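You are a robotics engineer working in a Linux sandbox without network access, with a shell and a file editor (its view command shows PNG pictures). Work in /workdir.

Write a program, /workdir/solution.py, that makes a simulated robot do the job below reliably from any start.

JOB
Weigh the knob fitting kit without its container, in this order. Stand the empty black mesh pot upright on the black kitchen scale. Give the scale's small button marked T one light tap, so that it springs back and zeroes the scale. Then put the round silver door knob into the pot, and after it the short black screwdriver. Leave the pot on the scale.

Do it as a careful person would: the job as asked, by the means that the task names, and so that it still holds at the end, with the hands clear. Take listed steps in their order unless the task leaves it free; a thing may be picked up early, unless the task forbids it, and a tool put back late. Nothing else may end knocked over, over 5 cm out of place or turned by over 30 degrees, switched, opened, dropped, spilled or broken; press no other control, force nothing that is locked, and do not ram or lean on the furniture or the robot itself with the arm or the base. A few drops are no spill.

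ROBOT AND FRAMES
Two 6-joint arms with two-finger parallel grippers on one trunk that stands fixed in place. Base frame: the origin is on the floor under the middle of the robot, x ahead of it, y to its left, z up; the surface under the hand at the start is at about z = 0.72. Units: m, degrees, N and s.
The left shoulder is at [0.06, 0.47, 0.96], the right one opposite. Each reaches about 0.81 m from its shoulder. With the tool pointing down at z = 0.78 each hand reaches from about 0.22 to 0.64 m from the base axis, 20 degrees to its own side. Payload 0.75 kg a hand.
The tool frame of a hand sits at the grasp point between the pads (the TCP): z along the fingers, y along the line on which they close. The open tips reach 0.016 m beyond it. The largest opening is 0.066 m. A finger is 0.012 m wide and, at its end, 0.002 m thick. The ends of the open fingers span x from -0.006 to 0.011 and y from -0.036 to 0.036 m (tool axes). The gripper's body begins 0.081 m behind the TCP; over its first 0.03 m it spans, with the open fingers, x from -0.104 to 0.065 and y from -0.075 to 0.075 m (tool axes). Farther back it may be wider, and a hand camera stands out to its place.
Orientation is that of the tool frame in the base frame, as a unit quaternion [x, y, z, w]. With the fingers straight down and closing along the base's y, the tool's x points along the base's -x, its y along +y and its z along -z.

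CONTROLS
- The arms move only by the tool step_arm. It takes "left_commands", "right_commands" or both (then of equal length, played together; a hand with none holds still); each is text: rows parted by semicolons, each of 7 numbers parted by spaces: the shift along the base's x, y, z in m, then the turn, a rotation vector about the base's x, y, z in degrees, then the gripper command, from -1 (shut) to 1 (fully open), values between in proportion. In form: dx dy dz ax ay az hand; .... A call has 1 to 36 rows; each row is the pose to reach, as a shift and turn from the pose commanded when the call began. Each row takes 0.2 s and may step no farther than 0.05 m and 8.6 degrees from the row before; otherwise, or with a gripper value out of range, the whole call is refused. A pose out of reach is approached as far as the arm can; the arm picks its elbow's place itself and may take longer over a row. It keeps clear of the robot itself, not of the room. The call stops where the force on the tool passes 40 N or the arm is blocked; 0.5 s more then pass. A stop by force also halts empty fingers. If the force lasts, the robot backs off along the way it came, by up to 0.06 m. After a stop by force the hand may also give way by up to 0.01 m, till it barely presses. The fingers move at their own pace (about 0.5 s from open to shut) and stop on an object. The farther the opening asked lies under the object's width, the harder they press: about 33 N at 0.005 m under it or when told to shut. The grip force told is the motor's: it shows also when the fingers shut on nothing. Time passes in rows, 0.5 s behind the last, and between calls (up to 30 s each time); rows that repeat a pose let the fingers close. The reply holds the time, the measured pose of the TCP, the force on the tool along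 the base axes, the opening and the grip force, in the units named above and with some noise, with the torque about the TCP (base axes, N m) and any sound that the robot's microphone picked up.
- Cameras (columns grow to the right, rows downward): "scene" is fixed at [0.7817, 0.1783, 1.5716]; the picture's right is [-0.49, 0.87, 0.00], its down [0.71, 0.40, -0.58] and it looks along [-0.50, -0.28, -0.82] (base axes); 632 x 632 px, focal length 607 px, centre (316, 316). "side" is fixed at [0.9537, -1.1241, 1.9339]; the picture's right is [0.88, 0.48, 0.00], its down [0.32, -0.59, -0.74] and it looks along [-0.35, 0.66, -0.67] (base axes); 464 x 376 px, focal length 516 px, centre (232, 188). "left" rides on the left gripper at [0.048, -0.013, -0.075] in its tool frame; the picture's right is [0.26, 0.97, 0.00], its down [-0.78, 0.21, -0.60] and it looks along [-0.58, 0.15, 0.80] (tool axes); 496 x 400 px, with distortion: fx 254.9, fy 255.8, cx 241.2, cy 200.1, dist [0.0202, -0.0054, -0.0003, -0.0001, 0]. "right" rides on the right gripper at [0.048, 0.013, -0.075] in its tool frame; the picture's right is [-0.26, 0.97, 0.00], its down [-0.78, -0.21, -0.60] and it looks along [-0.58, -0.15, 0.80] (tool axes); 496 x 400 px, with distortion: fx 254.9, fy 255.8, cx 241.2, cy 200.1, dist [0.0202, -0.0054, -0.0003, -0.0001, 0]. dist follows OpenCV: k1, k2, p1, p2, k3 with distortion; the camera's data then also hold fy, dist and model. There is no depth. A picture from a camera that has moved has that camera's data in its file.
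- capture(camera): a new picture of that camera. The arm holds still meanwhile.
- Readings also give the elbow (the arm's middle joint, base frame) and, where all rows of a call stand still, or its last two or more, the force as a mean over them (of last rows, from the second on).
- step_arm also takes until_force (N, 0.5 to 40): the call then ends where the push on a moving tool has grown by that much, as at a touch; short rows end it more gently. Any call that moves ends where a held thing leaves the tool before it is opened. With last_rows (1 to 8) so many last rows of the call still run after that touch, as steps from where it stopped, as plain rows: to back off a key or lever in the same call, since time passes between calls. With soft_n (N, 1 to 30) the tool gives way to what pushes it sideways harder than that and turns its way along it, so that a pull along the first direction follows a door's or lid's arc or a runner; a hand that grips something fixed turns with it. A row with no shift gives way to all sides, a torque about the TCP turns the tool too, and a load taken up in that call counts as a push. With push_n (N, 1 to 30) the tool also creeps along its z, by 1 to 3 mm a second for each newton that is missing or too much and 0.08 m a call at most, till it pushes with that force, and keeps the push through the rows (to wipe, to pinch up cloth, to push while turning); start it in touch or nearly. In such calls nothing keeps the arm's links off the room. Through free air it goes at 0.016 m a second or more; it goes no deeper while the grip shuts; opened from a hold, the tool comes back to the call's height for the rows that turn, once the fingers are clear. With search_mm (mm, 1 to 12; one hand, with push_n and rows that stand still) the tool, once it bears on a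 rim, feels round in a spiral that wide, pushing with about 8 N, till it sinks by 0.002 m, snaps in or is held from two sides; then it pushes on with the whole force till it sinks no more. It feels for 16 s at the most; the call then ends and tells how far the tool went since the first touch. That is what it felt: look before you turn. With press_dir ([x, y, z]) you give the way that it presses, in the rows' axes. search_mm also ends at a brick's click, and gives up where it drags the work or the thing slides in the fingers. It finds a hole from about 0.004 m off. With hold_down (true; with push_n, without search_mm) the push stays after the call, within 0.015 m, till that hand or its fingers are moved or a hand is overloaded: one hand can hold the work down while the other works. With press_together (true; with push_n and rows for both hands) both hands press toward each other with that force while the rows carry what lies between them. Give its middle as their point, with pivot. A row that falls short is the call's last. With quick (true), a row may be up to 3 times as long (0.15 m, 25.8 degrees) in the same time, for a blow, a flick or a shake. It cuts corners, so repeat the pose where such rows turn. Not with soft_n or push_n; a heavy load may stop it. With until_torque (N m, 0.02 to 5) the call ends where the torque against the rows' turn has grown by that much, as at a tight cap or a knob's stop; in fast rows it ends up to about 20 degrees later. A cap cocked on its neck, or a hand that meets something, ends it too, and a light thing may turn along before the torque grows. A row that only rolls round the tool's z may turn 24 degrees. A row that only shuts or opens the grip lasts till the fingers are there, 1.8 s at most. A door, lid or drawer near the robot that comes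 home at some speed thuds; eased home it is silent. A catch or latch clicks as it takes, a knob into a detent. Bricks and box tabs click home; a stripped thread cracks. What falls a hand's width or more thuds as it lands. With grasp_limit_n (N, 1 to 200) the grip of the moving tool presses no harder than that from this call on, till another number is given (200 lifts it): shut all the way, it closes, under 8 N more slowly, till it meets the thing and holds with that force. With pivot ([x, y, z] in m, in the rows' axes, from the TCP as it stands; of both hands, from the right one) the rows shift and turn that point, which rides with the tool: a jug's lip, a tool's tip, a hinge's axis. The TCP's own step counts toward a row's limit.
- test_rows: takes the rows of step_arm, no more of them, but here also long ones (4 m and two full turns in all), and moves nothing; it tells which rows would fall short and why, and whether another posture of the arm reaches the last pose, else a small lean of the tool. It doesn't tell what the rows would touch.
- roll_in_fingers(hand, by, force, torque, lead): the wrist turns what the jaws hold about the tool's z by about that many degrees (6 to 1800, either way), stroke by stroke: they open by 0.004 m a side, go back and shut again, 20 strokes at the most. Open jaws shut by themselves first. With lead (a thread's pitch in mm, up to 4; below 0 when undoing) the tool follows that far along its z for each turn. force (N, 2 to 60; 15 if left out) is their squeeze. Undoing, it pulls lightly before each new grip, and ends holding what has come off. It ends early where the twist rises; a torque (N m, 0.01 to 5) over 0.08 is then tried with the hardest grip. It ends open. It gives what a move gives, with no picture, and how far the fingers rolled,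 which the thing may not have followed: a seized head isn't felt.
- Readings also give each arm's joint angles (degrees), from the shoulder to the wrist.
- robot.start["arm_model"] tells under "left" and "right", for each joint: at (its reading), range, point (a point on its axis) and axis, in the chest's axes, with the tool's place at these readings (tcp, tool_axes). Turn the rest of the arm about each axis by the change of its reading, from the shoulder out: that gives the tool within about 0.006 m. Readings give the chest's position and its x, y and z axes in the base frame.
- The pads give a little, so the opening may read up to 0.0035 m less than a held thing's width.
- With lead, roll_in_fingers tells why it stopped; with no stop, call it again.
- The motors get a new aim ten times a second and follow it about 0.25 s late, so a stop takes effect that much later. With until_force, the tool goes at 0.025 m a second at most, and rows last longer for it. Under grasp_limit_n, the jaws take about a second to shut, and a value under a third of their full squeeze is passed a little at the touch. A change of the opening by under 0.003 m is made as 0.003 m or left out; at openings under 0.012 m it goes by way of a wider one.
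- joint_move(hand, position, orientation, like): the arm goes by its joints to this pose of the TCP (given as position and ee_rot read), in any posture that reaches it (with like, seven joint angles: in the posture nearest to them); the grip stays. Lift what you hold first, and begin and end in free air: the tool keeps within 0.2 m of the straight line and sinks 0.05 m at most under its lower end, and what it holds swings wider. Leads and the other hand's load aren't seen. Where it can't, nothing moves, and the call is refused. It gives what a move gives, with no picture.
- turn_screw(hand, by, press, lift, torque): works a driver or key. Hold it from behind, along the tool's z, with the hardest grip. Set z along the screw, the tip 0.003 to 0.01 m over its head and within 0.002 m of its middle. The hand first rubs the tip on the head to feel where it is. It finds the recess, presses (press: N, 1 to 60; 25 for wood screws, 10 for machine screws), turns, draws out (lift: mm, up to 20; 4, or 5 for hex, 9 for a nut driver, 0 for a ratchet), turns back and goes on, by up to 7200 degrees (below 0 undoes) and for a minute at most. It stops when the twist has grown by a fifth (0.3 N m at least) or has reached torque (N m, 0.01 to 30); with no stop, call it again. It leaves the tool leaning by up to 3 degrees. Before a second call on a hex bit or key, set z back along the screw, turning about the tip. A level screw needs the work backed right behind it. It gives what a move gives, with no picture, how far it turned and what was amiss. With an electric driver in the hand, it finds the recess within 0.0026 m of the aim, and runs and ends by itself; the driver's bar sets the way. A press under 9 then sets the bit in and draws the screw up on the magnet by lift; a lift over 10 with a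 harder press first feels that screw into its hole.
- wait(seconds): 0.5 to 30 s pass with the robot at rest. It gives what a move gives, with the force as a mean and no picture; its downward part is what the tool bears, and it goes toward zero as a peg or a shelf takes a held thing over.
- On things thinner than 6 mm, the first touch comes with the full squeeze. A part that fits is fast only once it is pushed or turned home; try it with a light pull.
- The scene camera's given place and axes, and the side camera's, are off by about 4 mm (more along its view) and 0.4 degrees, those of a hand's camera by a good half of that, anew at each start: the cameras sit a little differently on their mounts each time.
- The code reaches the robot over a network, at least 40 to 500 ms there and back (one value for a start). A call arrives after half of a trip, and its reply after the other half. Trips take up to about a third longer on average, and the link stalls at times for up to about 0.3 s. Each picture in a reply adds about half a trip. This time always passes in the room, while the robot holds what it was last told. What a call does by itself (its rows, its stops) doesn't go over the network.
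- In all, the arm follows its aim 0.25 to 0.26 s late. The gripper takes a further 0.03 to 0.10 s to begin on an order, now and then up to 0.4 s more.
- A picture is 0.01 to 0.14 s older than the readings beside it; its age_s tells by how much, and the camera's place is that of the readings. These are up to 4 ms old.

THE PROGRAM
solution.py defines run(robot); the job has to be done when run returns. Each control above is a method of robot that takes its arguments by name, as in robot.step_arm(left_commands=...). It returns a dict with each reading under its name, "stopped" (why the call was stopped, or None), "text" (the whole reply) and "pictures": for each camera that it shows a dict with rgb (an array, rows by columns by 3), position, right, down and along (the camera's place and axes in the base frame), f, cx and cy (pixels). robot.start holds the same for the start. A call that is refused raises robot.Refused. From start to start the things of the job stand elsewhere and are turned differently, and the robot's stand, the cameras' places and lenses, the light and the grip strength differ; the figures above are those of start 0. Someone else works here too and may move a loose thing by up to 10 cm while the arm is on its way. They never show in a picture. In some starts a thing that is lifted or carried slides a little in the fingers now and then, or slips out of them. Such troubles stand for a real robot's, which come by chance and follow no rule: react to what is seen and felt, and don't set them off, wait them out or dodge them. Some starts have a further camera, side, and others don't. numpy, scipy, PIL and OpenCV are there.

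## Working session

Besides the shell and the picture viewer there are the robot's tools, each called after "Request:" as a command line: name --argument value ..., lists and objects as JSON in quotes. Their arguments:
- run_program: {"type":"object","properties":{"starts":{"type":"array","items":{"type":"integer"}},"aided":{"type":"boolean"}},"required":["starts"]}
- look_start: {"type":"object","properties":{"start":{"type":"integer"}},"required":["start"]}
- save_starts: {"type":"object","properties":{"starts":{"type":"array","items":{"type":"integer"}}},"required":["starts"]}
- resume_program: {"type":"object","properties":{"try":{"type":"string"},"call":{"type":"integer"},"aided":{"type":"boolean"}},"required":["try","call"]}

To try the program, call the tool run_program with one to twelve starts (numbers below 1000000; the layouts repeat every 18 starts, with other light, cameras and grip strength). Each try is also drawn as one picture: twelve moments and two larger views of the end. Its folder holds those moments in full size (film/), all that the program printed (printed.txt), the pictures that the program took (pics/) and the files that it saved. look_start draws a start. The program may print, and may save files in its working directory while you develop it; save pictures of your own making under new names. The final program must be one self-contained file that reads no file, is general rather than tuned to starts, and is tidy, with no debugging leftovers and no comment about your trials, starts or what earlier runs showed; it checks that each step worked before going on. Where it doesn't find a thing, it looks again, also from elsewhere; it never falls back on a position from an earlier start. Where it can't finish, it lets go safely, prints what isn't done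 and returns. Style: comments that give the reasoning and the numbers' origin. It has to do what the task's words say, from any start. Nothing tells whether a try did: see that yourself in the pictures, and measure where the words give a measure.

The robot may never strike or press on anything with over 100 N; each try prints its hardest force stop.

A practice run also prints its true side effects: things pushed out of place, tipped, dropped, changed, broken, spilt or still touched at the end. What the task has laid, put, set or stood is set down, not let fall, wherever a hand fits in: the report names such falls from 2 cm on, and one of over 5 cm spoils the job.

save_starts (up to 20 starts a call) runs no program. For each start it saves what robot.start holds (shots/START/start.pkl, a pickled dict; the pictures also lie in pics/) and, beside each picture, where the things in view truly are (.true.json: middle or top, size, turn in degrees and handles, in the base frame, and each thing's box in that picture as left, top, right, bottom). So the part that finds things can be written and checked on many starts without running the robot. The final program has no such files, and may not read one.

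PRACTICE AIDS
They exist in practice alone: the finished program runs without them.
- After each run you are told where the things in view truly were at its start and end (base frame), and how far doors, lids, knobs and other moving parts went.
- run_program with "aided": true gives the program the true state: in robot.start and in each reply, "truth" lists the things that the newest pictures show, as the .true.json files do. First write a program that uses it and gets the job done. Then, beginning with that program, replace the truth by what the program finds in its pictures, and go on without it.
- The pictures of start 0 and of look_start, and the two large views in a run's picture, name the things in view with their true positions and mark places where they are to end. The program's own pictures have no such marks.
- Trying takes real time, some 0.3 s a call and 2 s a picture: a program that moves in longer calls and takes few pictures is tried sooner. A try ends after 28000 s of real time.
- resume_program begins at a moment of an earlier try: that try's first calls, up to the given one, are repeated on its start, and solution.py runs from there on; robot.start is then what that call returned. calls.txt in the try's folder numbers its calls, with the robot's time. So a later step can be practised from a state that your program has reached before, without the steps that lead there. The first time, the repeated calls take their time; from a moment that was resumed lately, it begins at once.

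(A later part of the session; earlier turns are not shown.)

```bash
cd /workdir && cat src/a_geometry.py src/b_views.py src/c_things.py
```

```text
"""Weigh a door knob and a screwdriver in a mesh pot on a kitchen scale."""
import copy
import dataclasses
import functools
from collections import namedtuple

import cv2
import numpy as np
from scipy.ndimage import map_coordinates, maximum_filter
from scipy.optimize import least_squares
from scipy.spatial.transform import Rotation

# ---------------------------------------------------------------- kinematics

UP = np.array([0.0, 0.0, 1.0])
SHOULDER = {"left": np.array([0.06, 0.47, 0.96]), "right": np.array([0.06, -0.47, 0.96])}
# Link lengths from the robot's arm model; the upper arm is cranked by 11.3 degrees.
UPPER_ARM, FOREARM, WRIST_TO_TCP, CRANK = 0.3059, 0.3, 0.1998, np.radians(11.31)
# The wrist reaches 0.606 m; the rest is kept for what friction and calibration add.
REACH = 0.592
# The middle of the fingertips' end edge in the tool frame, measured in the hand cameras.
FINGERTIPS = np.array([0.0037, 0.0, 0.016])


def unit(vectors):
    return vectors / np.linalg.norm(vectors, axis=-1, keepdims=True)


def dot(first, second):
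    return (first * second).sum(axis=-1)


def turn_y(angle):
    c, s = np.cos(angle), np.sin(angle)
    return np.array([[c, 0, s], [0, 1, 0], [-s, 0, c]])


def turn_z(angle):
    c, s = np.cos(angle), np.sin(angle)
    return np.array([[c, -s, 0], [s, c, 0], [0, 0, 1]])


def level(angle):
    """The horizontal unit vector with this heading."""
    return np.array([np.cos(angle), np.sin(angle), 0.0])


def bearing(side, point):
    """The heading from an arm's shoulder to a point."""
    away = point - SHOULDER[side]
    return np.arctan2(away[1], away[0])


def hand_axes(heading, lean=0.0):
    """Tool axes with the jaws closing across the heading and the camera looking along it.

    The fingers point down, and forward along the heading by the lean.
    """
    return turn_z(heading) @ turn_y(np.pi - lean)


def forward(side, joints):
    """The TCP and the tool's axes at six joint angles."""
    waist = turn_z(joints[0])
    forearm = waist @ turn_y(joints[1] + joints[2])
    axes = forearm @ turn_z(joints[3]) @ turn_y(joints[4]) @ turn_z(joints[5])
    elbow = SHOULDER[side] + UPPER_ARM * (waist @ turn_y(joints[1] + CRANK))[:, 2]
    return elbow + FOREARM * forearm[:, 2] + WRIST_TO_TCP * axes[:, 2], axes


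def wrist_from_shoulder(side, tcp, axes):
    return tcp - WRIST_TO_TCP * axes[:, 2] - SHOULDER[side]


def inverse(side, tcp, axes):
    """The joint angles for a tool pose, with the elbow up and the wrist bent down."""
    wrist = wrist_from_shoulder(side, tcp, axes)
    cosine = (wrist @ wrist - UPPER_ARM**2 - FOREARM**2) / (2 * UPPER_ARM * FOREARM)
    bend = np.arccos(np.clip(cosine, -1, 1))
    waist = np.arctan2(wrist[1], wrist[0])
    upper = (np.arctan2(np.hypot(wrist[0], wrist[1]), wrist[2])
             - np.arctan2(FOREARM * np.sin(bend), UPPER_ARM + FOREARM * np.cos(bend)))
    hand = (turn_z(waist) @ turn_y(upper + bend)).T @ axes
    return np.array([waist, upper - CRANK, bend + CRANK, np.arctan2(hand[1, 2], hand[0, 2]),
                     np.arccos(np.clip(hand[2, 2], -1, 1)), np.arctan2(hand[2, 1], -hand[2, 0])])


def tcp_for(tips, axes):
    return tips - axes @ FINGERTIPS


def ease(side, tips, axes):
    """How well a pose keeps off full stretch, the joints' stops and a straight wrist.

    1 is ample, and under 0 is too near. The stops are in the robot's arm model.
    """
    tcp = tcp_for(tips, axes)
    _, shoulder, elbow, forearm, wrist, roll = np.degrees(inverse(side, tcp, axes))
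    return min((REACH - np.linalg.norm(wrist_from_shoulder(side, tcp, axes))) / 0.02,
               (65 - shoulder) / 5, (160 - elbow) / 10, (140 - abs(forearm)) / 90,
               (wrist - 18) / 15, (120 - wrist) / 10, (165 - abs(roll)) / 90, 1.0)


def pulled_in(side, tips, axes):
    """The fingertips' place, drawn level toward the shoulder as far as the reach needs."""
    wrist = wrist_from_shoulder(side, tcp_for(tips, axes), axes)
    excess = np.hypot(wrist[0], wrist[1]) - np.sqrt(REACH**2 - wrist[2]**2)
    return tips - max(excess, 0.0) * unit(wrist * [1, 1, 0])


def turn_between(first, second):
    """The rotation vector, in base axes, that takes the first axes to the second."""
    return Rotation.from_matrix(second @ first.T).as_rotvec()



# ---------------------------------------------------------------- cameras

# The hand cameras' nominal place and rotation vector (degrees) in the tool frame,
# from the cameras' data and the tool readings beside them.
MOUNTS = {"left": ([0.04776, -0.01253, -0.07477], [-31.144, -23.955, 72.452]),
          "right": ([0.04780, 0.01258, -0.07529], [-25.667, -33.379, 100.805])}
# Sections of the wedge-shaped fingers, measured in the pictures: tool z, lowest x, highest x
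# on the inner and on the outer face, and how far the outer face lies outside the opening.
FINGER_SECTIONS = [(0.016, -0.0015, 0.0087, 0.0087, 0.002), (-0.029, -0.018, 0.0197, 0.0172, 0.024),
                   (-0.043, -0.023, 0.023, 0.019, 0.026), (-0.052, -0.027, 0.032, 0.031, 0.027),
                   (-0.072, -0.034, 0.034, 0.034, 0.050)]


def finger_corners(opening, side):
    """The four corners of each section of one finger (side -1 or 1), in the tool frame."""
    return np.array([[[x, side * (opening / 2 + y), z] for x, y in ((low, 0), (inner, 0), (outer, thick), (low, thick))]
                     for z, low, inner, outer, thick in FINGER_SECTIONS])


def sample(image, pixels, outside=0.0):
    return map_coordinates(image, [pixels[..., 1], pixels[..., 0]], order=1, cval=outside)


class View:
    """A picture with its camera's geometry and the images that the searches work on."""

    def __init__(self, picture):
        self.eye = np.array(picture["position"], float)
        axes = np.array([picture["right"], picture["down"], picture["along"]], float).T
        self.axes = Rotation.from_matrix(axes).as_matrix()
        self.focal = np.array([picture["f"], picture.get("fy", picture["f"])])
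        self.centre = np.array([picture["cx"], picture["cy"]])
        self.radial = np.array(picture.get("dist", [0.0, 0.0]), float)[:2]
        self.rgb = picture["rgb"]
        colour = cv2.GaussianBlur(self.rgb.astype(np.float32), (0, 0), 0.8)
        self.scale = None   # the scale's place, once it is known
        self.images = {
            # The root evens out the contrast of edges in light and in shade.
            "light": np.sqrt(colour.mean(axis=2)),
            # The logarithm brings out black things against the black scale.
            "shadows": 10 * np.log(colour.mean(axis=2) + 10),
            # Red over blue sets the wood off from grey, black and silver things in any light.
            # The added 25 keeps the grain of black pixels from counting as colour, and the
            # factor makes a clear edge as high a step as in the first image.
            "warmth": 16 * np.log((colour[..., 0] + 25) / (colour[..., 2] + 25))}
        # Half of each keeps a dark thing's edge from being taken for its shadow's.
        self.images["both"] = (self.images["light"] + self.images["warmth"]) / 2
        self.slopes = {}
        self.hidden = np.ones(colour.shape[:2], np.float32)
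        self.hidden[2:-2, 2:-2] = 0

    def project(self, points):
        local = (points - self.eye) @ self.axes
        flat = local[..., :2] / np.maximum(local[..., 2:], 1e-3)
        radius2 = np.minimum((flat**2).sum(axis=-1, keepdims=True), 2.0)   # beyond the corners
        return flat * (1 + self.radial[0] * radius2 + self.radial[1] * radius2**2) * self.focal + self.centre

    def sees(self, points):
        return sample(self.hidden, self.project(points), 1.0) == 0

    def pixels_per_metre(self, point):
        return self.focal[0] / np.linalg.norm(point - self.eye)

    def trace(self, outline):
        """An outline's pixels and its unit normals in the picture, toward the rising side."""
        pixels = self.project(outline.points)
        normals = unit((self.project(outline.points + 1e-4 * outline.tangents) - pixels)[:, ::-1] * [1, -1])
        toward = self.project(outline.points + 1e-4 * outline.rising) - pixels
        return pixels, normals * np.where(dot(normals, toward) < 0, -1, 1)[:, None]

    def hide(self, points):
        """Mask the convex body with these corners, and 4 pixels round it."""
        hull = cv2.convexHull(np.clip(self.project(points), -4000, 4000).astype(np.int32))
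        cv2.fillConvexPoly(self.hidden, hull, 1.0)
        cv2.polylines(self.hidden, [hull], True, 1.0, 8)


class HandView(View):
    """A hand camera's picture, placed by the arm's calibration, with the fingers masked."""

    def __init__(self, picture, side, opening, offsets, mount):
        super().__init__(picture)
        self.side = side
        self.nominal = np.array(MOUNTS[side][0])
        self.turn = Rotation.from_rotvec(MOUNTS[side][1], degrees=True).as_matrix()
        tool = self.axes @ self.turn.T
        self.joints = inverse(side, self.eye - tool @ self.nominal, tool)
        self.place(offsets, mount)
        self.border = self.hidden.copy()
        for finger in (-1, 1):
            corners = self.from_tool(finger_corners(opening, finger))
            for pair in zip(corners, corners[1:]):
                self.hide(np.concatenate(pair))

    def place(self, offsets, mount):
        self.tcp, self.tool = forward(self.side, self.joints + offsets)
        self.eye = self.from_tool(self.nominal + mount)
        self.axes = self.tool @ self.turn
        return self

    def from_tool(self, points):
        return self.tcp + points @ self.tool.T


# ---------------------------------------------------------------- fitting outlines to edges

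# Points on a thing's edges, the edges' directions, the side on which the image rises,
# and whether the point shows from where the camera is.
Outline = namedtuple("Outline", "points tangents rising shown")
# The step in an image that counts as a full edge, and the least that counts at all:
# black on wood is a step of 5 to 8, the cameras' grain makes steps of up to 0.4.
FULL_EDGE, LEAST_EDGE = 3.0, 0.7


def join(*outlines):
    return Outline(*(np.concatenate(parts) for parts in zip(*outlines)))


def edge_shifts(view, channel, pixels, normals, reach):
    """How far along each normal the steepest rise lies, and where a clear one was found."""
    image = view.images[channel]
    steps = np.arange(-reach, reach + 0.01, 0.25)
    line = pixels[:, None] + steps[:, None] * normals[:, None]
    rise = sample(image, line + 0.75 * normals[:, None]) - sample(image, line - 0.75 * normals[:, None])
    rise[sample(view.hidden, line, 1.0) > 0] = 0
    best = rise.argmax(axis=1)
    peak = np.take_along_axis(rise, np.clip(best[:, None] + [-1, 0, 1], 0, len(steps) - 1), axis=1)
    return steps[best], (peak[:, 1] > LEAST_EDGE) & (best > 0) & (best < len(steps) - 1) & (peak.min(axis=1) > 0)


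def edge_scores(view, channel, pixels, normals, blur):
    """How well outlines (any leading axes) lie on rising edges, from 0 to 1 for each."""
    blur = round(2 * blur) / 2
    if (channel, blur) not in view.slopes:
        # A step of height h has a slope of 0.4 h / blur once blurred.
        smooth = cv2.GaussianBlur(view.images[channel], (0, 0), blur)
        view.slopes[channel, blur] = np.gradient(smooth * np.hypot(blur, 1.0) / 0.4)
    rows, columns = view.slopes[channel, blur]
    index = np.rint(pixels).astype(int)
    u = np.clip(index[..., 0], 0, rows.shape[1] - 1)
    v = np.clip(index[..., 1], 0, rows.shape[0] - 1)
    seen = view.hidden[v, u] == 0
    # What slopes along the outline, not across it, is another thing's edge.
    across = columns[v, u] * normals[..., 0] + rows[v, u] * normals[..., 1]
    along = columns[v, u] * normals[..., 1] - rows[v, u] * normals[..., 0]
    total = (np.clip((across - 0.5 * np.abs(along)) / FULL_EDGE, -0.3, 1) * seen).sum(axis=-1)
    return total / np.maximum(seen.sum(axis=-1), 0.6 * seen.shape[-1])


def robust(errors, scale):
    """Residuals for Cauchy's loss, which shrugs off wrong edges."""
    return np.sign(errors) * scale * np.sqrt(np.log1p((errors / scale)**2))


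def fit_edges(model, channel, start, expected, spread, reaches):
    """Fit parameters so that outlines lie on the edges near them.

    model(values) gives a list of (view, outline); expected and spread are what is known
    beforehand. Returns the values, the share of the points in view that lie within
    1.5 pixels of an edge, and the share of all points that are in view.
    """
    values = np.array(start, float)
    for reach in reaches:
        targets = []
        for view, outline in model(values):
            pixels, normals = view.trace(outline)
            shifts, found = edge_shifts(view, channel, pixels, normals, reach)
            targets.append((pixels + shifts[:, None] * normals, normals, found & outline.shown))

        def misfit(trial):
            errors = np.concatenate([dot(view.project(outline.points) - edge, normals)[found]
                                     for (view, outline), (edge, normals, found) in zip(model(trial), targets)])
            # Neighbouring points err alike, so each counts as if it were good to only 1.5 pixels.
            return np.concatenate([robust(errors, reach / 4) / 1.5, (trial - expected) / spread])

        values = least_squares(misfit, values, x_scale=spread, max_nfev=10).x
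    hits, seen = [], []
    for view, outline in model(values):
        shifts, found = edge_shifts(view, channel, *view.trace(outline), 3)
        hits.append((found & (np.abs(shifts) <= 1.5))[outline.shown])
        seen.append(view.sees(outline.points)[outline.shown])
    hits, seen = np.concatenate(hits), np.concatenate(seen)
    return values, (hits & seen).sum() / max(seen.sum(), 1), seen.mean()


# ---------------------------------------------------------------- the things

# A place is six numbers: a thing's origin and the direction of its axis. All sizes were
# measured in the hand cameras' pictures.
BENCH = 0.72
# The scale's origin is the middle of its top; its axis runs from the display to the pan.
SCALE_HALF, SCALE_CORNER, SCALE_HEIGHT = (0.1093, 0.0843), 0.020, 0.018
DISPLAY, DISPLAY_HALF = np.array([-0.0859, 0.0, 0.0004]), (0.0123, 0.0303)
BUTTON, BUTTON_TRAVEL = np.array([-0.086, -0.055, 0.003]), 0.002
PAN, PAN_HALF = np.array([0.018, 0.0, 0.0]), 0.070
# The pot's and the knob's origins are the middles of their feet. The knob stands on its head.
POT_RADIUS, POT_HEIGHT, POT_WALL, POT_FLOOR = 0.039, 0.098, 0.003, 0.003
# A profile lists radii by their distance along the axis.
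POT_PROFILE = np.array([(0.0, POT_RADIUS), (POT_HEIGHT, POT_RADIUS)])
KNOB_RADIUS, KNOB_HEIGHT, KNOB_BRIM, STEM_RADIUS = 0.016, 0.028, 0.0055, 0.0079
KNOB_PROFILE = np.array([(0.0, 0.013), (0.002, KNOB_RADIUS), (0.005, KNOB_RADIUS), (0.012, 0.006),
                         (KNOB_HEIGHT, STEM_RADIUS)])
# The screwdriver's origin is the middle of its handle; its axis runs to the tip.
DRIVER_PROFILE = np.array([(-0.026, 0.004), (-0.0215, 0.0145), (-0.018, 0.017), (-0.014, 0.0173),
                           (-0.001, 0.0168), (0.006, 0.0155), (0.016, 0.0123), (0.023, 0.0133),
                           (0.026, 0.0105), (0.0274, 0.0028), (0.064, 0.0028), (0.0676, 0.0005)])


def upright(point):
    return np.concatenate([point, UP])


def scale_frame(place):
    return turn_z(np.arctan2(place[4], place[3]))


def on_scale(place, points):
    """Points given in the scale's own frame, in the base frame."""
    return place[:3] + points @ scale_frame(place).T


def spokes(axis, count):
    """Unit vectors all round an axis."""
    first = unit(np.cross(axis, [0.6, 0.48, 0.64]))   # any direction that no axis here takes
    angles = np.arange(count)[:, None] * 2 * np.pi / count
    return np.cos(angles) * first + np.sin(angles) * np.cross(axis, first)


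def hoop(place, eye, along, radius, count, section=(1e-5, 1e-5), inner=False):
    """The outer or inner edge of a ring round a thing's axis, as it shows from the eye.

    The section holds the half width and half height of the ring's oval cross-section.
    """
    axis = unit(place[3:])
    outward = spokes(axis, count)
    middle = place[:3] + along * axis + radius * outward
    tangents = np.cross(axis, outward)
    rising = unit(np.cross(tangents, middle - eye))
    rising *= np.where((dot(rising, outward) < 0) != inner, -1, 1)[:, None]
    wide, high = section[0] * dot(rising, outward), section[1] * (rising @ axis)
    bulge = (section[0] * wide[:, None] * outward + section[1] * high[:, None] * axis) / np.hypot(wide, high)[:, None]
    return Outline(middle + bulge, tangents, rising, np.ones(count, bool))


def flanks(place, eye, profile, stations):
    """The two side edges of a turned shape at these distances along its axis."""
    axis = unit(place[3:])
    radius = np.interp(stations, *profile.T)
    slope = (np.interp(stations + 0.001, *profile.T) - np.interp(stations - 0.001, *profile.T)) / 0.002
    middle = place[:3] + stations[:, None] * axis
    rays = unit(middle - eye)
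    sideways = np.cross(axis, rays)
    # The edge lies where the surface's normal is square to the ray.
    cosine = slope * (rays @ axis) / np.linalg.norm(sideways, axis=1)
    shown, cosine = np.abs(cosine) < 0.8, np.clip(cosine, -0.8, 0.8)[:, None]
    edges = []
    for side in (-1, 1):
        outward = cosine * np.cross(unit(sideways), axis) + side * np.sqrt(1 - cosine**2) * unit(sideways)
        edges.append(Outline(middle + radius[:, None] * outward, axis + slope[:, None] * outward,
                             outward - slope[:, None] * axis, shown))
    return join(*edges)


@functools.cache
def rounded_box(half, corner, spacing):
    """Points round a rectangle with rounded corners, and their outward directions."""
    points, outward = [], []
    for quarter in range(4):
        out, along = level(quarter * np.pi / 2), level((quarter + 1) * np.pi / 2)
        depth, length = half[quarter % 2], half[1 - quarter % 2] - max(corner, 0.002)
        for shift in np.linspace(-length, length, int(2 * length / spacing) + 1):
            points.append(depth * out + shift * along)
            outward.append(out)
        for angle in np.radians([15, 35, 55, 75]) if corner else []:
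            outward.append(level(quarter * np.pi / 2 + angle))
            points.append((depth - corner) * out + length * along + corner * outward[-1])
    return np.array(points), np.array(outward)


def scale_outline(place, eye, rough=False):
    """The top's rounded edge, which shows 1.9 mm below the top, and the pale display.

    On the near side the scale's flank and shadow blur the edge, so that is for rough searches.
    """
    rim, outward = rounded_box(SCALE_HALF, SCALE_CORNER, 0.008)
    window, out_of_window = rounded_box(DISPLAY_HALF, 0, 0.003)
    points = on_scale(place, np.concatenate([rim - 0.0019 * UP, window + DISPLAY]))
    rising = np.concatenate([outward, -out_of_window]) @ scale_frame(place).T
    shown = (dot(eye - points, rising) < 0.01) | (np.arange(len(points)) >= len(rim)) | rough
    return Outline(points, np.cross(UP, rising), rising, shown)


def off_axis(place, eye, points, along):
    """How far from a thing's axis the rays through the points pass that height on it."""
    axis, rays = unit(place[3:]), points - eye
    centre = place[:3] + along * axis
    return np.linalg.norm(eye + rays * ((centre - eye) @ axis / (rays @ axis))[:, None] - centre, axis=1)


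def pot_outline(place, eye, rough=False):
    """Both edges of the rim and the outer edge of the foot; the mesh between has no clear edge."""
    rim = (place, eye, POT_HEIGHT - 0.004, POT_RADIUS + 0.0002, 48, (0.0016, 0.004))
    outer, inner = hoop(*rim), hoop(*rim, inner=True)
    foot = hoop(place, eye, 0.0035, POT_RADIUS, 40, (0.0015, 0.005))
    # Where the black floor lies behind the rim, the rim's edges don't show.
    return join(*(edge._replace(shown=off_axis(place, eye, edge.points, 0.005) > POT_RADIUS + 0.004)
                  for edge in (outer, inner)), foot)


def knob_outline(place, eye, rough=False):
    """The brim and the stem's end: these faces show grey, the others mirror the wood."""
    brim = hoop(place, eye, KNOB_BRIM, KNOB_RADIUS - 0.001, 40)
    end = hoop(place, eye, KNOB_HEIGHT, STEM_RADIUS, 20)
    clear = np.min([off_axis(place, eye, brim.points, along) for along in np.linspace(0.012, KNOB_HEIGHT, 5)], axis=0)
    # The end shows against the wood, and against the stem's own side, but not against the brim.
    return join(brim._replace(shown=clear > STEM_RADIUS + 0.001),
                end._replace(shown=off_axis(place, eye, end.points, KNOB_BRIM) > KNOB_RADIUS))


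def driver_outline(place, eye, rough=False):
    """The black handle and the black end of the shaft.

    The end gets many points for its size: it tells the way round, and other dark things lack it.
    """
    axis = unit(place[3:])
    aslant = np.linalg.norm(np.cross(axis, unit(place[:3] - eye)))
    neck = flanks(place, eye, DRIVER_PROFILE, np.r_[0.010:0.020:0.003])
    parts = [flanks(place, eye, DRIVER_PROFILE, np.r_[-0.016:0.009:0.003, 0.0545:0.0655:0.001]),
             neck._replace(shown=neck.shown & (aslant > 0.9))]
    for along, radius, rounding, way in ((-0.0178, 0.0095, 0.0078, -1), (0.023, 0.0092, 0.004, 1)):
        end = hoop(place, eye, along, radius, 24, (rounding, rounding))
        # Only the arc that bounds the handle's end shows.
        parts.append(end._replace(shown=way * (end.rising @ axis) > 0.1 * aslant))
    return join(*parts)


@dataclasses.dataclass(frozen=True, eq=False)
class Thing:
    """A thing as it rests on the bench."""
    name: str
    profile: np.ndarray
    height: float       # of its origin over the bench
    pitch: float        # of its axis over the level, in degrees
    outline: object
    channel: str        # the image in which that outline shows
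    proof: float        # the least score that proves it: midway between true and false finds
    blob: tuple         # the radius and the height of the spot it makes on the bench
    shade: tuple        # the range of that spot's brightness over that of the wood around it

    @property
    def lies(self):
        return self.pitch < 90

    def axis(self, heading):
        return np.cos(np.radians(self.pitch)) * level(heading) + np.sin(np.radians(self.pitch)) * UP


SCALE = Thing("scale", None, SCALE_HEIGHT, 0, scale_outline, "light", 0.5, (0.09, SCALE_HEIGHT), (0.0, 0.85))
POT = Thing("pot", POT_PROFILE, 0.0, 90, pot_outline, "shadows", 0.3, (POT_RADIUS, 0.003), (0.0, 0.85))
KNOB = Thing("knob", KNOB_PROFILE, 0.0, 90, knob_outline, "warmth", 0.45, (KNOB_RADIUS, 0.012), (0.7, 1.5))
# The screwdriver rests on its handle's belly and collar.
DRIVER = Thing("screwdriver", DRIVER_PROFILE, 0.016, -6.5, driver_outline, "both", 0.42, (0.02, 0.016), (0.0, 0.8))


def over_scale(scale, points):
    return (np.abs((points - scale[:3]) @ scale_frame(scale))[..., :2] < SCALE_HALF).all(axis=-1)


def outline_in(view, thing, place, rough=False):
    """A thing's outline in a view. Against the scale's top, even black things show lighter."""
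    outline = thing.outline(place, view.eye, rough)
    if thing is SCALE or view.scale is None:
        return outline
    rays = outline.points - view.eye
    dark = over_scale(view.scale, view.eye + rays * (view.scale[2] - view.eye[2]) / rays[:, 2:])
    return outline._replace(rising=np.where(dark[:, None], -outline.rising, outline.rising))
```

```bash
cd /workdir && cat src/d_find.py
```

```text
# ---------------------------------------------------------------- finding things

# A thing's place, how well its outline lies on edges there (0 to 1), and the share of it in view.
Sighting = namedtuple("Sighting", "place score in_view")


def blobs(view, thing, low, high, count):
    """The points of the bench between two corners where a blob of the thing's size stands out."""
    cell = thing.blob[0] / 6
    x, y = np.meshgrid(*(np.arange(a - 12 * cell, b + 12 * cell, cell) for a, b in zip(low, high)), indexing="ij")
    points = np.dstack([x, y, np.full(x.shape, BENCH + thing.blob[1])])
    seen = view.sees(points).astype(np.float32)
    flat = sample(view.images[thing.channel], view.project(points)) * seen

    def mean(cells):
        return cv2.GaussianBlur(flat, (0, 0), cells) / (cv2.GaussianBlur(seen, (0, 0), cells) + 1e-6)

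    # Broad edges and corners stand out less than a blob that differs from all its sides.
    middle, around = mean(3), mean(2)
    sides = [np.roll(np.where(seen > 0, around, np.nan), (round(12 * way[0]), round(12 * way[1])), (0, 1))
             for way in map(level, np.arange(8) * np.pi / 4)]
    contrast = np.nan_to_num(np.sort(sides, axis=0)[2] - middle) * seen
    contrast[:12], contrast[-12:], contrast[:, :12], contrast[:, -12:] = 0, 0, 0, 0
    peaks = (contrast == maximum_filter(contrast, 9)) & (contrast > LEAST_EDGE)
    return points[peaks][np.argsort(-contrast[peaks])[:count]]


def best_shift(view, thing, place, reach, step):
    """The score and place where the outline lies best on edges, shifted sideways within the reach."""
    span = np.arange(-reach, reach + step / 2, step)
    shifts = np.stack(np.meshgrid(span, span, [0.0]), axis=-1).reshape(-1, 3)
    outline = outline_in(view, thing, place, rough=True)
    pixels = view.project(outline.points[outline.shown] + shifts[:, None])
    scores = edge_scores(view, thing.channel, pixels, view.trace(outline)[1][outline.shown],
                         max(1.0, 0.6 * step * view.pixels_per_metre(place[:3])))
    return scores.max(), place + [*shifts[scores.argmax()], 0, 0, 0]


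def refine(view, thing, place, reach, height=0.003, tilt=0.002):
    """Fit a thing that is known to within the reach; its height and tilt may give as told."""
    turn = max(tilt, 0.2) if thing.lies else tilt
    spread = np.array([0.02, 0.02, height, turn, turn, tilt])
    pixels = max(reach * view.pixels_per_metre(place[:3]), 3)
    values, _, in_view = fit_edges(lambda trial: [(view, outline_in(view, thing, trial))],
                                   thing.channel, place, place, spread, np.geomspace(pixels, 2.5, 4))
    place = np.concatenate([values[:3], unit(values[3:])])
    outline = outline_in(view, thing, place)
    pixels, normals = view.trace(outline)
    # The shapes are known to about half a millimetre.
    blur = max(1.0, 0.0006 * view.pixels_per_metre(place[:3]))
    return Sighting(place, edge_scores(view, thing.channel, pixels[outline.shown], normals[outline.shown], blur), in_view)


def shade(view, thing, place):
    """The brightness of a thing's blob over that of the wood around it."""
    middle = np.array([*place[:2], BENCH + thing.blob[1]])
    ring = thing.blob[0] * spokes(UP, 24)
    inside, outside = (sample(view.images["light"], view.project(points[view.sees(points)]))
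                       for points in (middle + 0.55 * ring, middle + 1.8 * ring))
    return np.median(inside) / np.percentile(outside, 70) if len(inside) and len(outside) else np.nan


def search(view, thing, low, high):
    """Sightings of a thing on the bench between two corners, the best first."""
    step = min(thing.blob[0] / 6, 0.008)
    axes = map(thing.axis, np.radians(np.arange(0, 360, 10))) if thing.lies else [UP]
    seeds = blobs(view, thing, low, high, 8 if thing.lies else 30)
    guesses = [best_shift(view, thing, np.array([*seed[:2], BENCH + thing.height, *axis]), 7 * step, step)
               for axis in axes for seed in seeds]
    tried, sightings = [], []
    for score, place in sorted(guesses, key=lambda guess: -guess[0]):
        if len(tried) == 5 or score < 0.15:
            break
        if (all(np.linalg.norm(place[:3] - other[:3]) > 4 * step or place[3:] @ other[3:] < 0.9 for other in tried)
                and thing.shade[0] < shade(view, thing, place) < thing.shade[1]):
            tried.append(place)
            sightings.append(refine(view, thing, place, 1.5 * step))
    return sorted(sightings, key=lambda sighting: -sighting.score)


def sight(view, thing, place, reach, height=0.003):
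    """The thing's place if it shows within the reach and the height of where it is expected, else None."""
    step = 3 / view.pixels_per_metre(place[:3])
    # From one turn to the next, a lying thing's far end moves by about a step.
    turns = np.arange(-0.25, 0.25, step / 0.05) if thing.lies else [0.0]
    guesses = [best_shift(view, thing, np.concatenate([place[:3] + rise * UP, turn_z(turn) @ place[3:]]), reach, step)
               for turn in turns for rise in (-height, 0.0, height)]
    guesses.sort(key=lambda guess: -guess[0])
    best = max((refine(view, thing, guess, 1.5 * step, height) for _, guess in guesses[:2]),
               key=lambda sighting: sighting.score)
    return best.place if best.score > thing.proof and best.in_view > 0.35 else None


def read_display(view, scale):
    """The display seen square on, at 0.5 mm a pixel, from 0 (blank) to 1 (ink); None if it is hidden."""
    down, right = np.mgrid[-0.0105:0.0106:0.0005, -0.028:0.0281:0.0005]
    points = on_scale(scale, DISPLAY - np.dstack([down, right, 0 * down]))
    light = sample(view.images["light"], view.project(points))
    blank, ink = np.percentile(light, [75, 2])
    if not view.sees(points).all() or blank - ink < FULL_EDGE:
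        return None
    return np.clip((blank - light) / (blank - ink), 0, 1).astype(np.float32)


def shows_zero(display):
    """Whether the text is as short as "0 g", which is 26 mm wide; each further digit adds 11 mm."""
    return np.ptp(np.flatnonzero(display.max(axis=0) > 0.5)) * 0.0005 < 0.0315


def same_reading(first, second):
    """Whether two views of the display agree in every stroke, once lined up."""
    first, second = (cv2.GaussianBlur(display, (0, 0), 1.5) for display in (first, second))
    return min(np.abs(np.roll(first, (down, right), (0, 1)) - second).max()
               for down in range(-3, 4) for right in range(-3, 4)) < 0.4
```

```bash
cd /workdir && cat src/e_arm.py src/f_calib.py
```

```text
# ---------------------------------------------------------------- arms

MAX_OPENING = 0.066
# Joint errors under this are left alone: the motors wobble by about as much.
JOINT_SLACK = np.radians([0.05, 0.15, 0.15, 0.2, 0.15, 0.3])

# What a hand holds: its place in the tool's axes from the fingertips, and the grasp that took it.
Load = namedtuple("Load", "thing held grasp")


class Setback(Exception):
    """A step went wrong in a way that another try may mend."""


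def friction_lag(joints):
    """What the joints rest short of their aim after moving the negative (first row) and the positive way.

    Measured as reading less command, in degrees. The shoulder's friction grows with what it lifts.
    """
    elbow = UPPER_ARM * np.sin(joints[1] + CRANK)
    wrist = elbow + FOREARM * np.sin(joints[1] + joints[2])
    return np.radians([[0.17, 1.0 + 4.0 * elbow + 1.6 * wrist, 0.85, 0.1, 0.25, 0.15],
                       [-0.17, 0.19, 0.0, -0.1, -0.25, -0.1]])


class Arm:
    """One arm, steered by its fingertips' true place, with its joints' friction fed forward."""

    def __init__(self, robot, side):
        self.robot, self.side = robot, side
        self.offsets = np.zeros(6)   # true joint angles less their readings
        self.mount = np.zeros(3)     # true camera place less the given one, in tool axes
        self.sag = np.zeros(6)       # what the joints have lately lagged beyond their friction
        self.opening = MAX_OPENING
        self.load = None
        self.note(robot.start)
        # Rows count from the pose last commanded, which no reply tells: None while it isn't known.
        self.command = None
        self.goal = self.pose()

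    def note(self, reply):
        axes = Rotation.from_quat(reply[self.side + "_ee_rot"]).as_matrix()
        self.joints = inverse(self.side, np.array(reply[self.side + "_position"]), axes)
        self.width = reply[self.side + "_grip_width"]
        self.heard = str(reply.get("heard") or "")

    def pose(self):
        """Where the fingertips and the tool's axes truly are."""
        tcp, axes = forward(self.side, self.joints + self.offsets)
        return tcp + axes @ FINGERTIPS, axes

    def miss(self):
        """Where the fingertips are from where they were sent."""
        return self.pose()[0] - self.goal[0]

    def joints_for(self, tips, axes):
        return inverse(self.side, tcp_for(tips, axes), axes)

    def route(self, start, end):
        """Poses along a straight line between two, a row apart, starting and ending gently.

        The hand turns as it would if the joints went evenly: so the wrist never straightens
        on the way, and its last joint keeps off its stops. Rows of more than 24 mm or 5 degrees
        on average would put so much torque on the motors that it counts as a collision.
        """
        first, last = self.joints_for(*start), self.joints_for(*end)
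        count = int(max(np.linalg.norm(end[0] - start[0]) / 0.024, np.abs(last - first).max() / np.radians(5))) + 2
        parts = (1 - np.cos(np.pi * np.arange(1, count) / count)) / 2
        return [(start[0] + part * (end[0] - start[0]), forward(self.side, first + part * (last - first))[1])
                for part in parts] + [end]

    def commands_for(self, poses):
        """The commands that bring the fingertips to these poses, and the joints' readings then."""
        wanted = self.joints.copy()
        lag = self.joints - inverse(self.side, *self.command)
        commands = []
        for pose in poses:
            change = self.joints_for(*pose) - self.offsets - wanted
            moves = np.abs(change) > JOINT_SLACK
            wanted[moves] += change[moves]
            lag = np.where(moves, np.where(change < 0, *friction_lag(wanted)) + self.sag, lag)
            joints = wanted - lag
            joints[2] = max(joints[2], CRANK + np.radians(12))   # never quite stretched
            commands.append(forward(self.side, joints))
        return commands, wanted

    def play(self, rows):
        """Send rows of shifts and turns; tells why the call ended early, or None."""
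        grip = 2 * self.opening / MAX_OPENING - 1
        text = ";".join(" ".join(f"{value:.5f}" for value in (*row, grip)) for row in rows)
        reply = self.robot.step_arm(**{self.side + "_commands": text})
        self.note(reply)
        return reply["stopped"] or ("a pose was out of reach" if "out of reach" in reply["text"] else None)

    def send(self, commands):
        """Play the commands, in as many rows and calls as they need."""
        path, last = [], self.command
        for tcp, axes in commands:
            # A row may step 0.05 m and 8.6 degrees, so longer steps are split.
            turn = turn_between(last[1], axes)
            count = int(max(np.linalg.norm(tcp - last[0]) / 0.049, np.linalg.norm(turn) / 0.148)) + 1
            path += [(last[0] + part * (tcp - last[0]), Rotation.from_rotvec(part * turn).as_matrix() @ last[1])
                     for part in np.arange(1, count + 1) / count]
            last = (tcp, axes)
        for first in range(0, len(path), 36):
            batch, start, self.command = path[first:first + 36], self.command, None
            stopped = self.play([[*(tcp - start[0]), *np.degrees(turn_between(start[1], axes))] for tcp, axes in batch])
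            if stopped:
                raise Setback(f"the {self.side} arm {stopped}")
            self.command = batch[-1]

    def follow(self, poses):
        """Go through these poses in one sweep."""
        commands, wanted = self.commands_for(poses)
        self.send(commands)
        self.goal = poses[-1]
        # Only a little of each error is taken up, since most of it is wobble.
        self.sag += 0.15 * np.clip(self.joints - wanted, -0.01, 0.01)

    def settle(self, within):
        """In free air: correct until the fingertips are within this distance of their goal."""
        for _ in range(4):
            if np.linalg.norm(self.miss()) < within:
                break
            self.follow([self.goal])

    def lift(self, height):
        tips, axes = self.goal
        self.follow(self.route(self.goal, (pulled_in(self.side, tips + height * UP, axes), axes)))

    def lower(self, tips):
        """Go down in a line, in ever shorter steps; False if something bore the hand or its load first.

        The force readings are mostly friction, so a touch is told by the hand's lagging.
        In free air it ends within 4 mm of its goal; 6 mm are a push of about 12 N.
        """
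        (start, axes), drop = self.goal, self.goal[0][2] - tips[2]
        for height in (0.085, 0.068, 0.052, 0.037, 0.025, 0.016, 0.009, 0.004, 0.0):
            if height < drop - 0.004:
                self.follow([(tips + height / drop * (start - tips), axes)])
                if self.miss()[2] > 0.006:
                    self.follow([(self.pose()[0], axes)])
                    return False
        return True

    def transfer(self, tips, axes):
        """Swing through free air by the joints; after that the command is known exactly."""
        joints = self.joints_for(tips, axes) - self.offsets
        command = forward(self.side, joints - friction_lag(joints).mean(axis=0))
        # The left arm's joints count mirrored, and the readings hold a third joint that is fixed.
        mirror = [-1, 1, 1, -1, 1, -1] if self.side == "left" else 1
        self.command = None
        self.note(self.robot.joint_move(
            hand=self.side, position=command[0].tolist(),
            orientation=Rotation.from_matrix(command[1]).as_quat().tolist(),
            like=np.insert(np.degrees(joints * mirror), 2, 0.0).tolist()))
        self.command, self.goal = command, (tips, axes)

    def regain(self, height):
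        """After a stop: go straight up into free air by plain shifts, and take a known command."""
        tips, axes = self.pose()
        target = pulled_in(self.side, np.array([*tips[:2], max(height, tips[2])]), axes)
        count = int(np.linalg.norm(target - tips) / 0.015) + 1
        self.play([[*(part * (target - tips)), 0, 0, 0] for part in np.arange(1, count + 1) / count])
        self.transfer(target, axes)

    def grip(self, opening):
        """Set the jaws and wait for them; a row that only moves them lasts till they are there."""
        self.opening = opening
        self.send([self.command] * 2)

    def let_go(self, opening):
        self.load = None
        self.grip(opening)

    def check_load(self):
        """The thinnest thing, the pot's mesh, holds the jaws 2 mm apart."""
        if self.load and self.width < 0.001:
            name, self.load = self.load.thing.name, None
            raise Setback(f"the {name} slipped out of the hand")


# ---------------------------------------------------------------- calibration

def finger_outline(shift):
    """The open fingers' edges that stand against the background, in the tool frame."""
    points, tangents, rising = [], [], []
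    for side in (-1, 1):
        low = FINGERTIPS + [-0.0049, side * MAX_OPENING / 2, 0]
        high = FINGERTIPS + [0.0049, side * MAX_OPENING / 2, 0]
        # Where each edge starts, how it runs and which side of it is open: fitted to pictures.
        for start, run, open_side in (
                (low, 0.04 * np.array([-0.37, 0.11 * side, -1]), [-1, -side, 0]),
                (high + [0, 0.002 * side, 0], 0.03 * np.array([0.19, 0.49 * side, -1]), [1, 0.2 * side, 0.5]),
                (low, high - low, [0, -side, 0])):
            for part in np.linspace(0.1, 0.9, 12):
                points.append(start + part * run)
                tangents.append(unit(run))
                rising.append(open_side)
    return Outline(np.array(points) + shift, np.array(tangents), np.array(rising, float), np.ones(len(points), bool))


def fit_mount(views):
    """The camera's shift on its mount, from where the open fingers show, and the fit's support."""
    bare = [copy.copy(view) for view in views]
    for view in bare:
        view.hidden, view.eye, view.axes = view.border, view.nominal, view.turn
    return fit_edges(lambda shift: [(view, finger_outline(-shift)) for view in bare], "light",
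                     np.zeros(3), np.zeros(3), np.full(3, 0.002), (14, 8, 4, 3))[:2]


def match_scale(view, scale):
    """Points of the scale with their pixels and normals, found with the camera left free.

    None if the scale doesn't show well enough.
    """
    free = copy.copy(view)

    def model(values):
        free.axes = view.axes @ Rotation.from_rotvec(values[:3]).as_matrix()
        free.eye = view.eye + values[3:]
        return [(free, outline)]

    # The hand's angle errs by up to 6 degrees, and its place by as much as 4 more would make.
    outline = scale_outline(scale, view.eye, rough=True)
    steps = np.radians(np.arange(-10.5, 11, 1.5))
    turns = np.array([[a, b, c] for a in steps for b in steps for c in steps[2:-2]])
    rays = np.einsum("nj,tkj->tnk", (outline.points - view.eye) @ view.axes,
                     view.axes @ Rotation.from_rotvec(-turns).as_matrix())
    scores = edge_scores(view, "light", view.project(view.eye + rays), view.trace(outline)[1], 5.0)
    spread = np.array([0.06, 0.06, 0.06, 0.012, 0.012, 0.012])
    values = fit_edges(model, "light", [*turns[scores.argmax()], 0, 0, 0], np.zeros(6), spread, (16, 10))[0]
    outline = scale_outline(scale, view.eye)
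    values, support, in_view = fit_edges(model, "light", values, np.zeros(6), spread, (8, 5, 3))
    if support < 0.7 or in_view < 0.5:
        return None
    pixels, normals = model(values)[0][0].trace(outline)
    shifts, found = edge_shifts(free, "light", pixels, normals, 2.5)
    found &= outline.shown
    return view, ((outline.points - scale[:3]) @ scale_frame(scale))[found], (pixels + shifts[:, None] * normals)[found], normals[found]


def fit_offsets(matches, scale, mounts):
    """Both arms' joint offsets and the scale's place that explain all matches, and the misfit.

    The scale's place came from another camera, so it may give by that camera's error.
    """
    def unpack(values):
        return (dict(zip(SHOULDER, values[:12].reshape(2, 6))),
                np.concatenate([scale[:3] + [*values[12:14], 0], turn_z(values[14]) @ scale[3:]]))

    def errors(values):
        offsets, place = unpack(values)
        return np.concatenate([
            dot(view.place(offsets[view.side], mounts[view.side]).project(on_scale(place, points)) - pixels, normals)
            for view, points, pixels, normals in matches])

    # The wrist's joints make most of the hand's error in angle.
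    spread = np.array([*np.radians([1.2, 0.6, 0.6, 2.5, 2.5, 2.5] * 2), 0.01, 0.01, np.radians(1.5)])
    values = np.zeros(15)
    for tolerance in (20.0, 1.0):
        values = least_squares(lambda trial: np.concatenate([robust(errors(trial), tolerance) / 1.5, trial / spread]),
                               values, x_scale=spread).x
    return *unpack(values), np.percentile(np.abs(errors(values)), 80)
```

```bash
cd /workdir && cat src/g_plan.py
```

```text
# ---------------------------------------------------------------- planning

# A way to take a thing: the fingertips' pose, the width it has there, and the opening to come with.
Grasp = namedtuple("Grasp", "tips axes width opening")
HEADINGS = np.radians(np.arange(-165, 166, 15))
# The gap kept to the pot's wall inside it: 1.5 mm for the cameras and as much for the wobble.
POT_GAP = 0.003
# By how much the jaws open beyond a thing's width to let go of it in the pot.
RELEASE = 0.005
# The last look at a thing is from this far over the grasp, where the fingers still clear its top.
HOVER = 0.035
# The gripper's underside, from the fingertips; its extent is given with the robot.
BODY = np.array([[x, y, -0.081] for x in np.linspace(-0.104, 0.065, 12)
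                 for y in np.linspace(-0.075, 0.075, 11)]) - FINGERTIPS


def hand_points(opening):
    """Points along the fingers' edges and over the gripper's underside, from the fingertips."""
    parts = np.linspace(0, 1, 16)[:, None, None, None, None]
    corners = np.array([finger_corners(opening, side) for side in (-1, 1)])
    edges = corners[:, :-1] + parts * np.diff(corners, axis=1)
    return np.concatenate([edges.reshape(-1, 3) - FINGERTIPS, BODY])


def solid_points(thing, place):
    """Points all over a turned thing."""
    stations = np.linspace(thing.profile[0, 0], thing.profile[-1, 0], 24)[:, None, None]
    rings = stations * place[3:] + np.interp(stations, *thing.profile.T) * spokes(place[3:], 12)
    return place[:3] + rings.reshape(-1, 3)


def gap_to_pot(points, pot):
    """The least distance from the points to the pot, taken as a solid cylinder."""
    beside = np.linalg.norm(points[..., :2] - pot[:2], axis=-1) - POT_RADIUS
    return np.hypot(np.maximum(beside, 0), np.maximum(points[..., 2] - pot[2] - POT_HEIGHT, 0)).min()


def camera_pose(side, point, axes, distance):
    """The fingertips' place at which the point shows just above them, that far from the camera."""
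    ahead = np.array(MOUNTS[side][0]) + distance * np.array([-np.sin(0.33), 0.0, np.cos(0.33)])
    return pulled_in(side, point - axes @ (ahead - FINGERTIPS), axes)


def best_heading(side, point, frame, tips_for, worth=lambda tips, axes: 1.0):
    """The easiest pose near a point that turns the frame about the vertical, as (ease, tips, axes).

    tips_for(axes) places the fingertips; they must also reach the hover over that. worth(tips, axes)
    caps the ease, for what else matters.
    """
    options = []
    for heading in bearing(side, point) + HEADINGS:
        axes = turn_z(heading) @ frame
        tips = tips_for(axes)
        value = min(ease(side, tips, axes), ease(side, tips + HOVER * UP, axes))
        if value > 0:
            value = min(value, worth(tips, axes))
        # Other things being equal, the hand faces away from the shoulder.
        options.append((value + 0.05 * np.cos(heading - bearing(side, point)) - 0.05, tips, axes))
    return max(options, key=lambda option: option[0])


def plan_stand(side, held, spot):
    """The easiest pose in which the held pot stands upright at the spot, as (ease, tips, axes)."""
    frame = Rotation.align_vectors([UP, [0, 1, 0]], [held[3:], [0, 1, 0]], [1e6, 1])[0].as_matrix()
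    return best_heading(side, spot, frame, lambda axes: spot - axes @ held[:3])


def plan_pinch(side, pot, spot):
    """A pinch on the pot's wall from which it can be stood at the spot, with the least lean that does."""
    options = []
    for lean in np.radians(np.arange(0, 31, 5)):
        for wall in (-1, 1):
            # 22 mm down, the tips bear on the mesh and the pads on the rim, so that the pot can't tip.
            value, tips, axes = best_heading(
                side, pot[:3], hand_axes(0.0, lean), lambda axes: pot[:3] + wall * POT_RADIUS * axes[:, 1]
                + (POT_HEIGHT - 0.022) * UP + 0.011 * axes[:, 2] * [1, 1, 0])
            value = min(value, plan_stand(side, in_hand(pot, tips, axes), spot)[0], 0.7)
            if value > 0:
                options.append((value - 0.5 * lean, Grasp(tips, axes, POT_WALL, 0.032)))
    if not options:
        raise Setback("the pot or the scale is out of reach")
    return max(options, key=lambda option: option[0])[1]


def headroom(tips, axes):
    """How well the gripper's wide body keeps over the other things on the bench; under 0 is too low.

    The things to be weighed are up to 35 mm high. Behind them lies a door on battens, 64 mm high.
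    """
    body = tips + BODY @ axes.T
    return (body[:, 2] - BENCH - np.where(body[:, 0] > tips[0], 0.07, 0.045)).min() / 0.005


def room(opening, pot):
    """A worth for best_heading: the room that the hand has. To the pot, 1 cm is the least and 3 cm ample."""
    points = hand_points(opening)
    return lambda tips, axes: min((gap_to_pot(tips + points @ axes.T, pot) - 0.01) / 0.02, headroom(tips, axes))


def plan_tap(side, button, pot):
    """The pose at which the shut fingers' lowest edge touches the button's middle."""
    def tips_for(axes):
        corners = (finger_corners(0.0, 1)[0, :2] - FINGERTIPS) @ axes.T
        return button - corners[corners[:, 2].argmin()]

    options = [(*best_heading(side, button, hand_axes(0.0, lean), tips_for, room(0.0, pot)), lean)
               for lean in np.radians([10, 15, 20, 25, 30])]
    value, tips, axes, _ = max(options, key=lambda option: option[0] - 0.5 * option[3] + (option[0] > 0))
    if value < 0:
        raise Setback("the button is out of reach")
    return tips, axes


def deepest(load, hand, floor):
    """The fingertips' place from the pot's foot at which load and fingers reach deepest into it.

    Both are points from the fingertips. The load stays above the floor given; None if it doesn't fit.
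    """
    # What is this far from the fingertips stays outside the pot.
    hand = hand[np.linalg.norm(hand[:, :2], axis=1) < 3 * POT_RADIUS]

    def fit(height):
        below = hand[hand[:, 2] + height < POT_HEIGHT + POT_GAP]
        return cv2.minEnclosingCircle(np.concatenate([load, below])[:, :2].astype(np.float32) * 1000)

    limit = 1000 * (POT_RADIUS - POT_WALL / 2 - POT_GAP)
    low, high = floor - load[:, 2].min(), 2 * POT_HEIGHT
    if fit(high)[1] > limit:
        return None
    while high - low > 0.0005:
        low, high = (low, (low + high) / 2) if fit((low + high) / 2)[1] <= limit else ((low + high) / 2, high)
    return np.array([*(-np.array(fit(high)[0]) / 1000), high])


def plan_drop(side, thing, held, width, pot):
    """The pose in the pot at which to let go of a thing, as (cost, tips, axes), or None.

    held is the thing's place in the tool's axes, from the fingertips. The cost is the
    thing's fall, with a little added for a slanting thing and a hard pose.
    """
    load, hand = solid_points(thing, held), hand_points(width + RELEASE)
    # The knob may be anywhere under the screwdriver.
    floor = POT_FLOOR + (KNOB_HEIGHT if thing is DRIVER else 0.002)
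    options = []
    for lean in np.radians(np.arange(-60, 61, 3)):
        frame = hand_axes(0.0, lean)
        offset = deepest(load @ frame.T, hand @ frame.T, floor)
        if offset is not None:
            fall = offset[2] + (load @ frame[2]).min() - POT_FLOOR
            options.append((fall + 0.01 * np.arccos(abs(held[3:] @ frame[2])), lean, frame.T @ offset))
    best = None
    for cost, lean, offset in sorted(options):
        if best is not None and cost > best[0]:
            break
        value, tips, axes = best_heading(side, pot[:3], hand_axes(0.0, lean),
                                         lambda axes: pot[:3] + axes @ offset, headroom)
        cost += 0.003 * (1 - value)
        if value > 0 and (best is None or cost < best[0]):
            best = (cost, tips, axes)
    return best


def in_hand(place, tips, axes):
    return np.concatenate([(place[:3] - tips) @ axes, place[3:] @ axes])


def from_hand(held, tips, axes):
    return np.concatenate([tips + axes @ held[:3], axes @ held[3:]])


def knob_grasps(side, knob, pot):
    """Grasps by the stem's end, so that the knob hangs as far below the fingertips as it can."""
    for lean in np.radians(np.arange(0, 37, 6)):
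        value, tips, axes = best_heading(
            side, knob[:3], hand_axes(0.0, lean), lambda axes: knob[:3] + (KNOB_HEIGHT - 0.003) * UP + 0.008 * axes[:, 2],
            room(0.034, pot))
        yield value, Grasp(tips, axes, 2 * STEM_RADIUS, 0.034)


def cross_grasps(side, thing, place, pot, station, toward):
    """Grasps across a lying thing at this distance along its axis.

    The fingers slant toward the end that is to go into the pot first (1 or -1 along the axis),
    which then points down more steeply there. The hand rolls round the axis as the reach needs.
    """
    middle = place[:3] + station * place[3:]
    width = 2 * np.interp(station, *thing.profile.T)
    opening = width + 0.016
    worth, ends = room(opening, pot), np.concatenate([finger_corners(opening, finger)[0] for finger in (-1, 1)])
    for turn in (0.0, np.pi):
        for lean in np.radians(np.arange(-8, 33, 8)) * toward * np.cos(turn):
            options = []
            for roll in np.radians(np.arange(-24, 25, 6)):
                axes = (Rotation.from_rotvec(roll * place[3:]).as_matrix()
                        @ hand_axes(np.arctan2(place[4], place[3]) + turn, lean))
                # The fingertips pass the axis by 10 mm if they can while they stay 3 mm over the bench.
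                depth = min(0.010, (middle[2] + ((ends - FINGERTIPS) @ axes[2]).min() - BENCH - 0.003) / -axes[2, 2])
                tips = middle + depth * axes[:, 2]
                value = min(ease(side, tips, axes), ease(side, tips + HOVER * UP, axes), worth(tips, axes),
                            (depth - 0.003) / 0.007)
                options.append((value * (1 - abs(roll)), Grasp(tips, axes, width, opening)))
            yield max(options, key=lambda option: option[0])


def plan_grasp(side, thing, place, pot):
    """The grasp from which the thing gets into the pot best."""
    # The screwdriver sits firmest by its handle's thickest part; failing that, it is taken by the shaft.
    holds = ([cross_grasps(side, thing, place, pot, -0.010, 1), cross_grasps(side, thing, place, pot, 0.037, -1)]
             if thing is DRIVER else [knob_grasps(side, place, pot)])
    for grasps in holds:
        options = []
        for value, grasp in grasps:
            drop = value > 0 and plan_drop(side, thing, in_hand(place, grasp.tips, grasp.axes), grasp.width, pot)
            if drop:
                options.append((drop[0] + 0.015 * (1 - value), grasp))
        if options:
            return min(options, key=lambda option: option[0])[1]
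    raise Setback(f"the {thing.name} lies out of reach")
```

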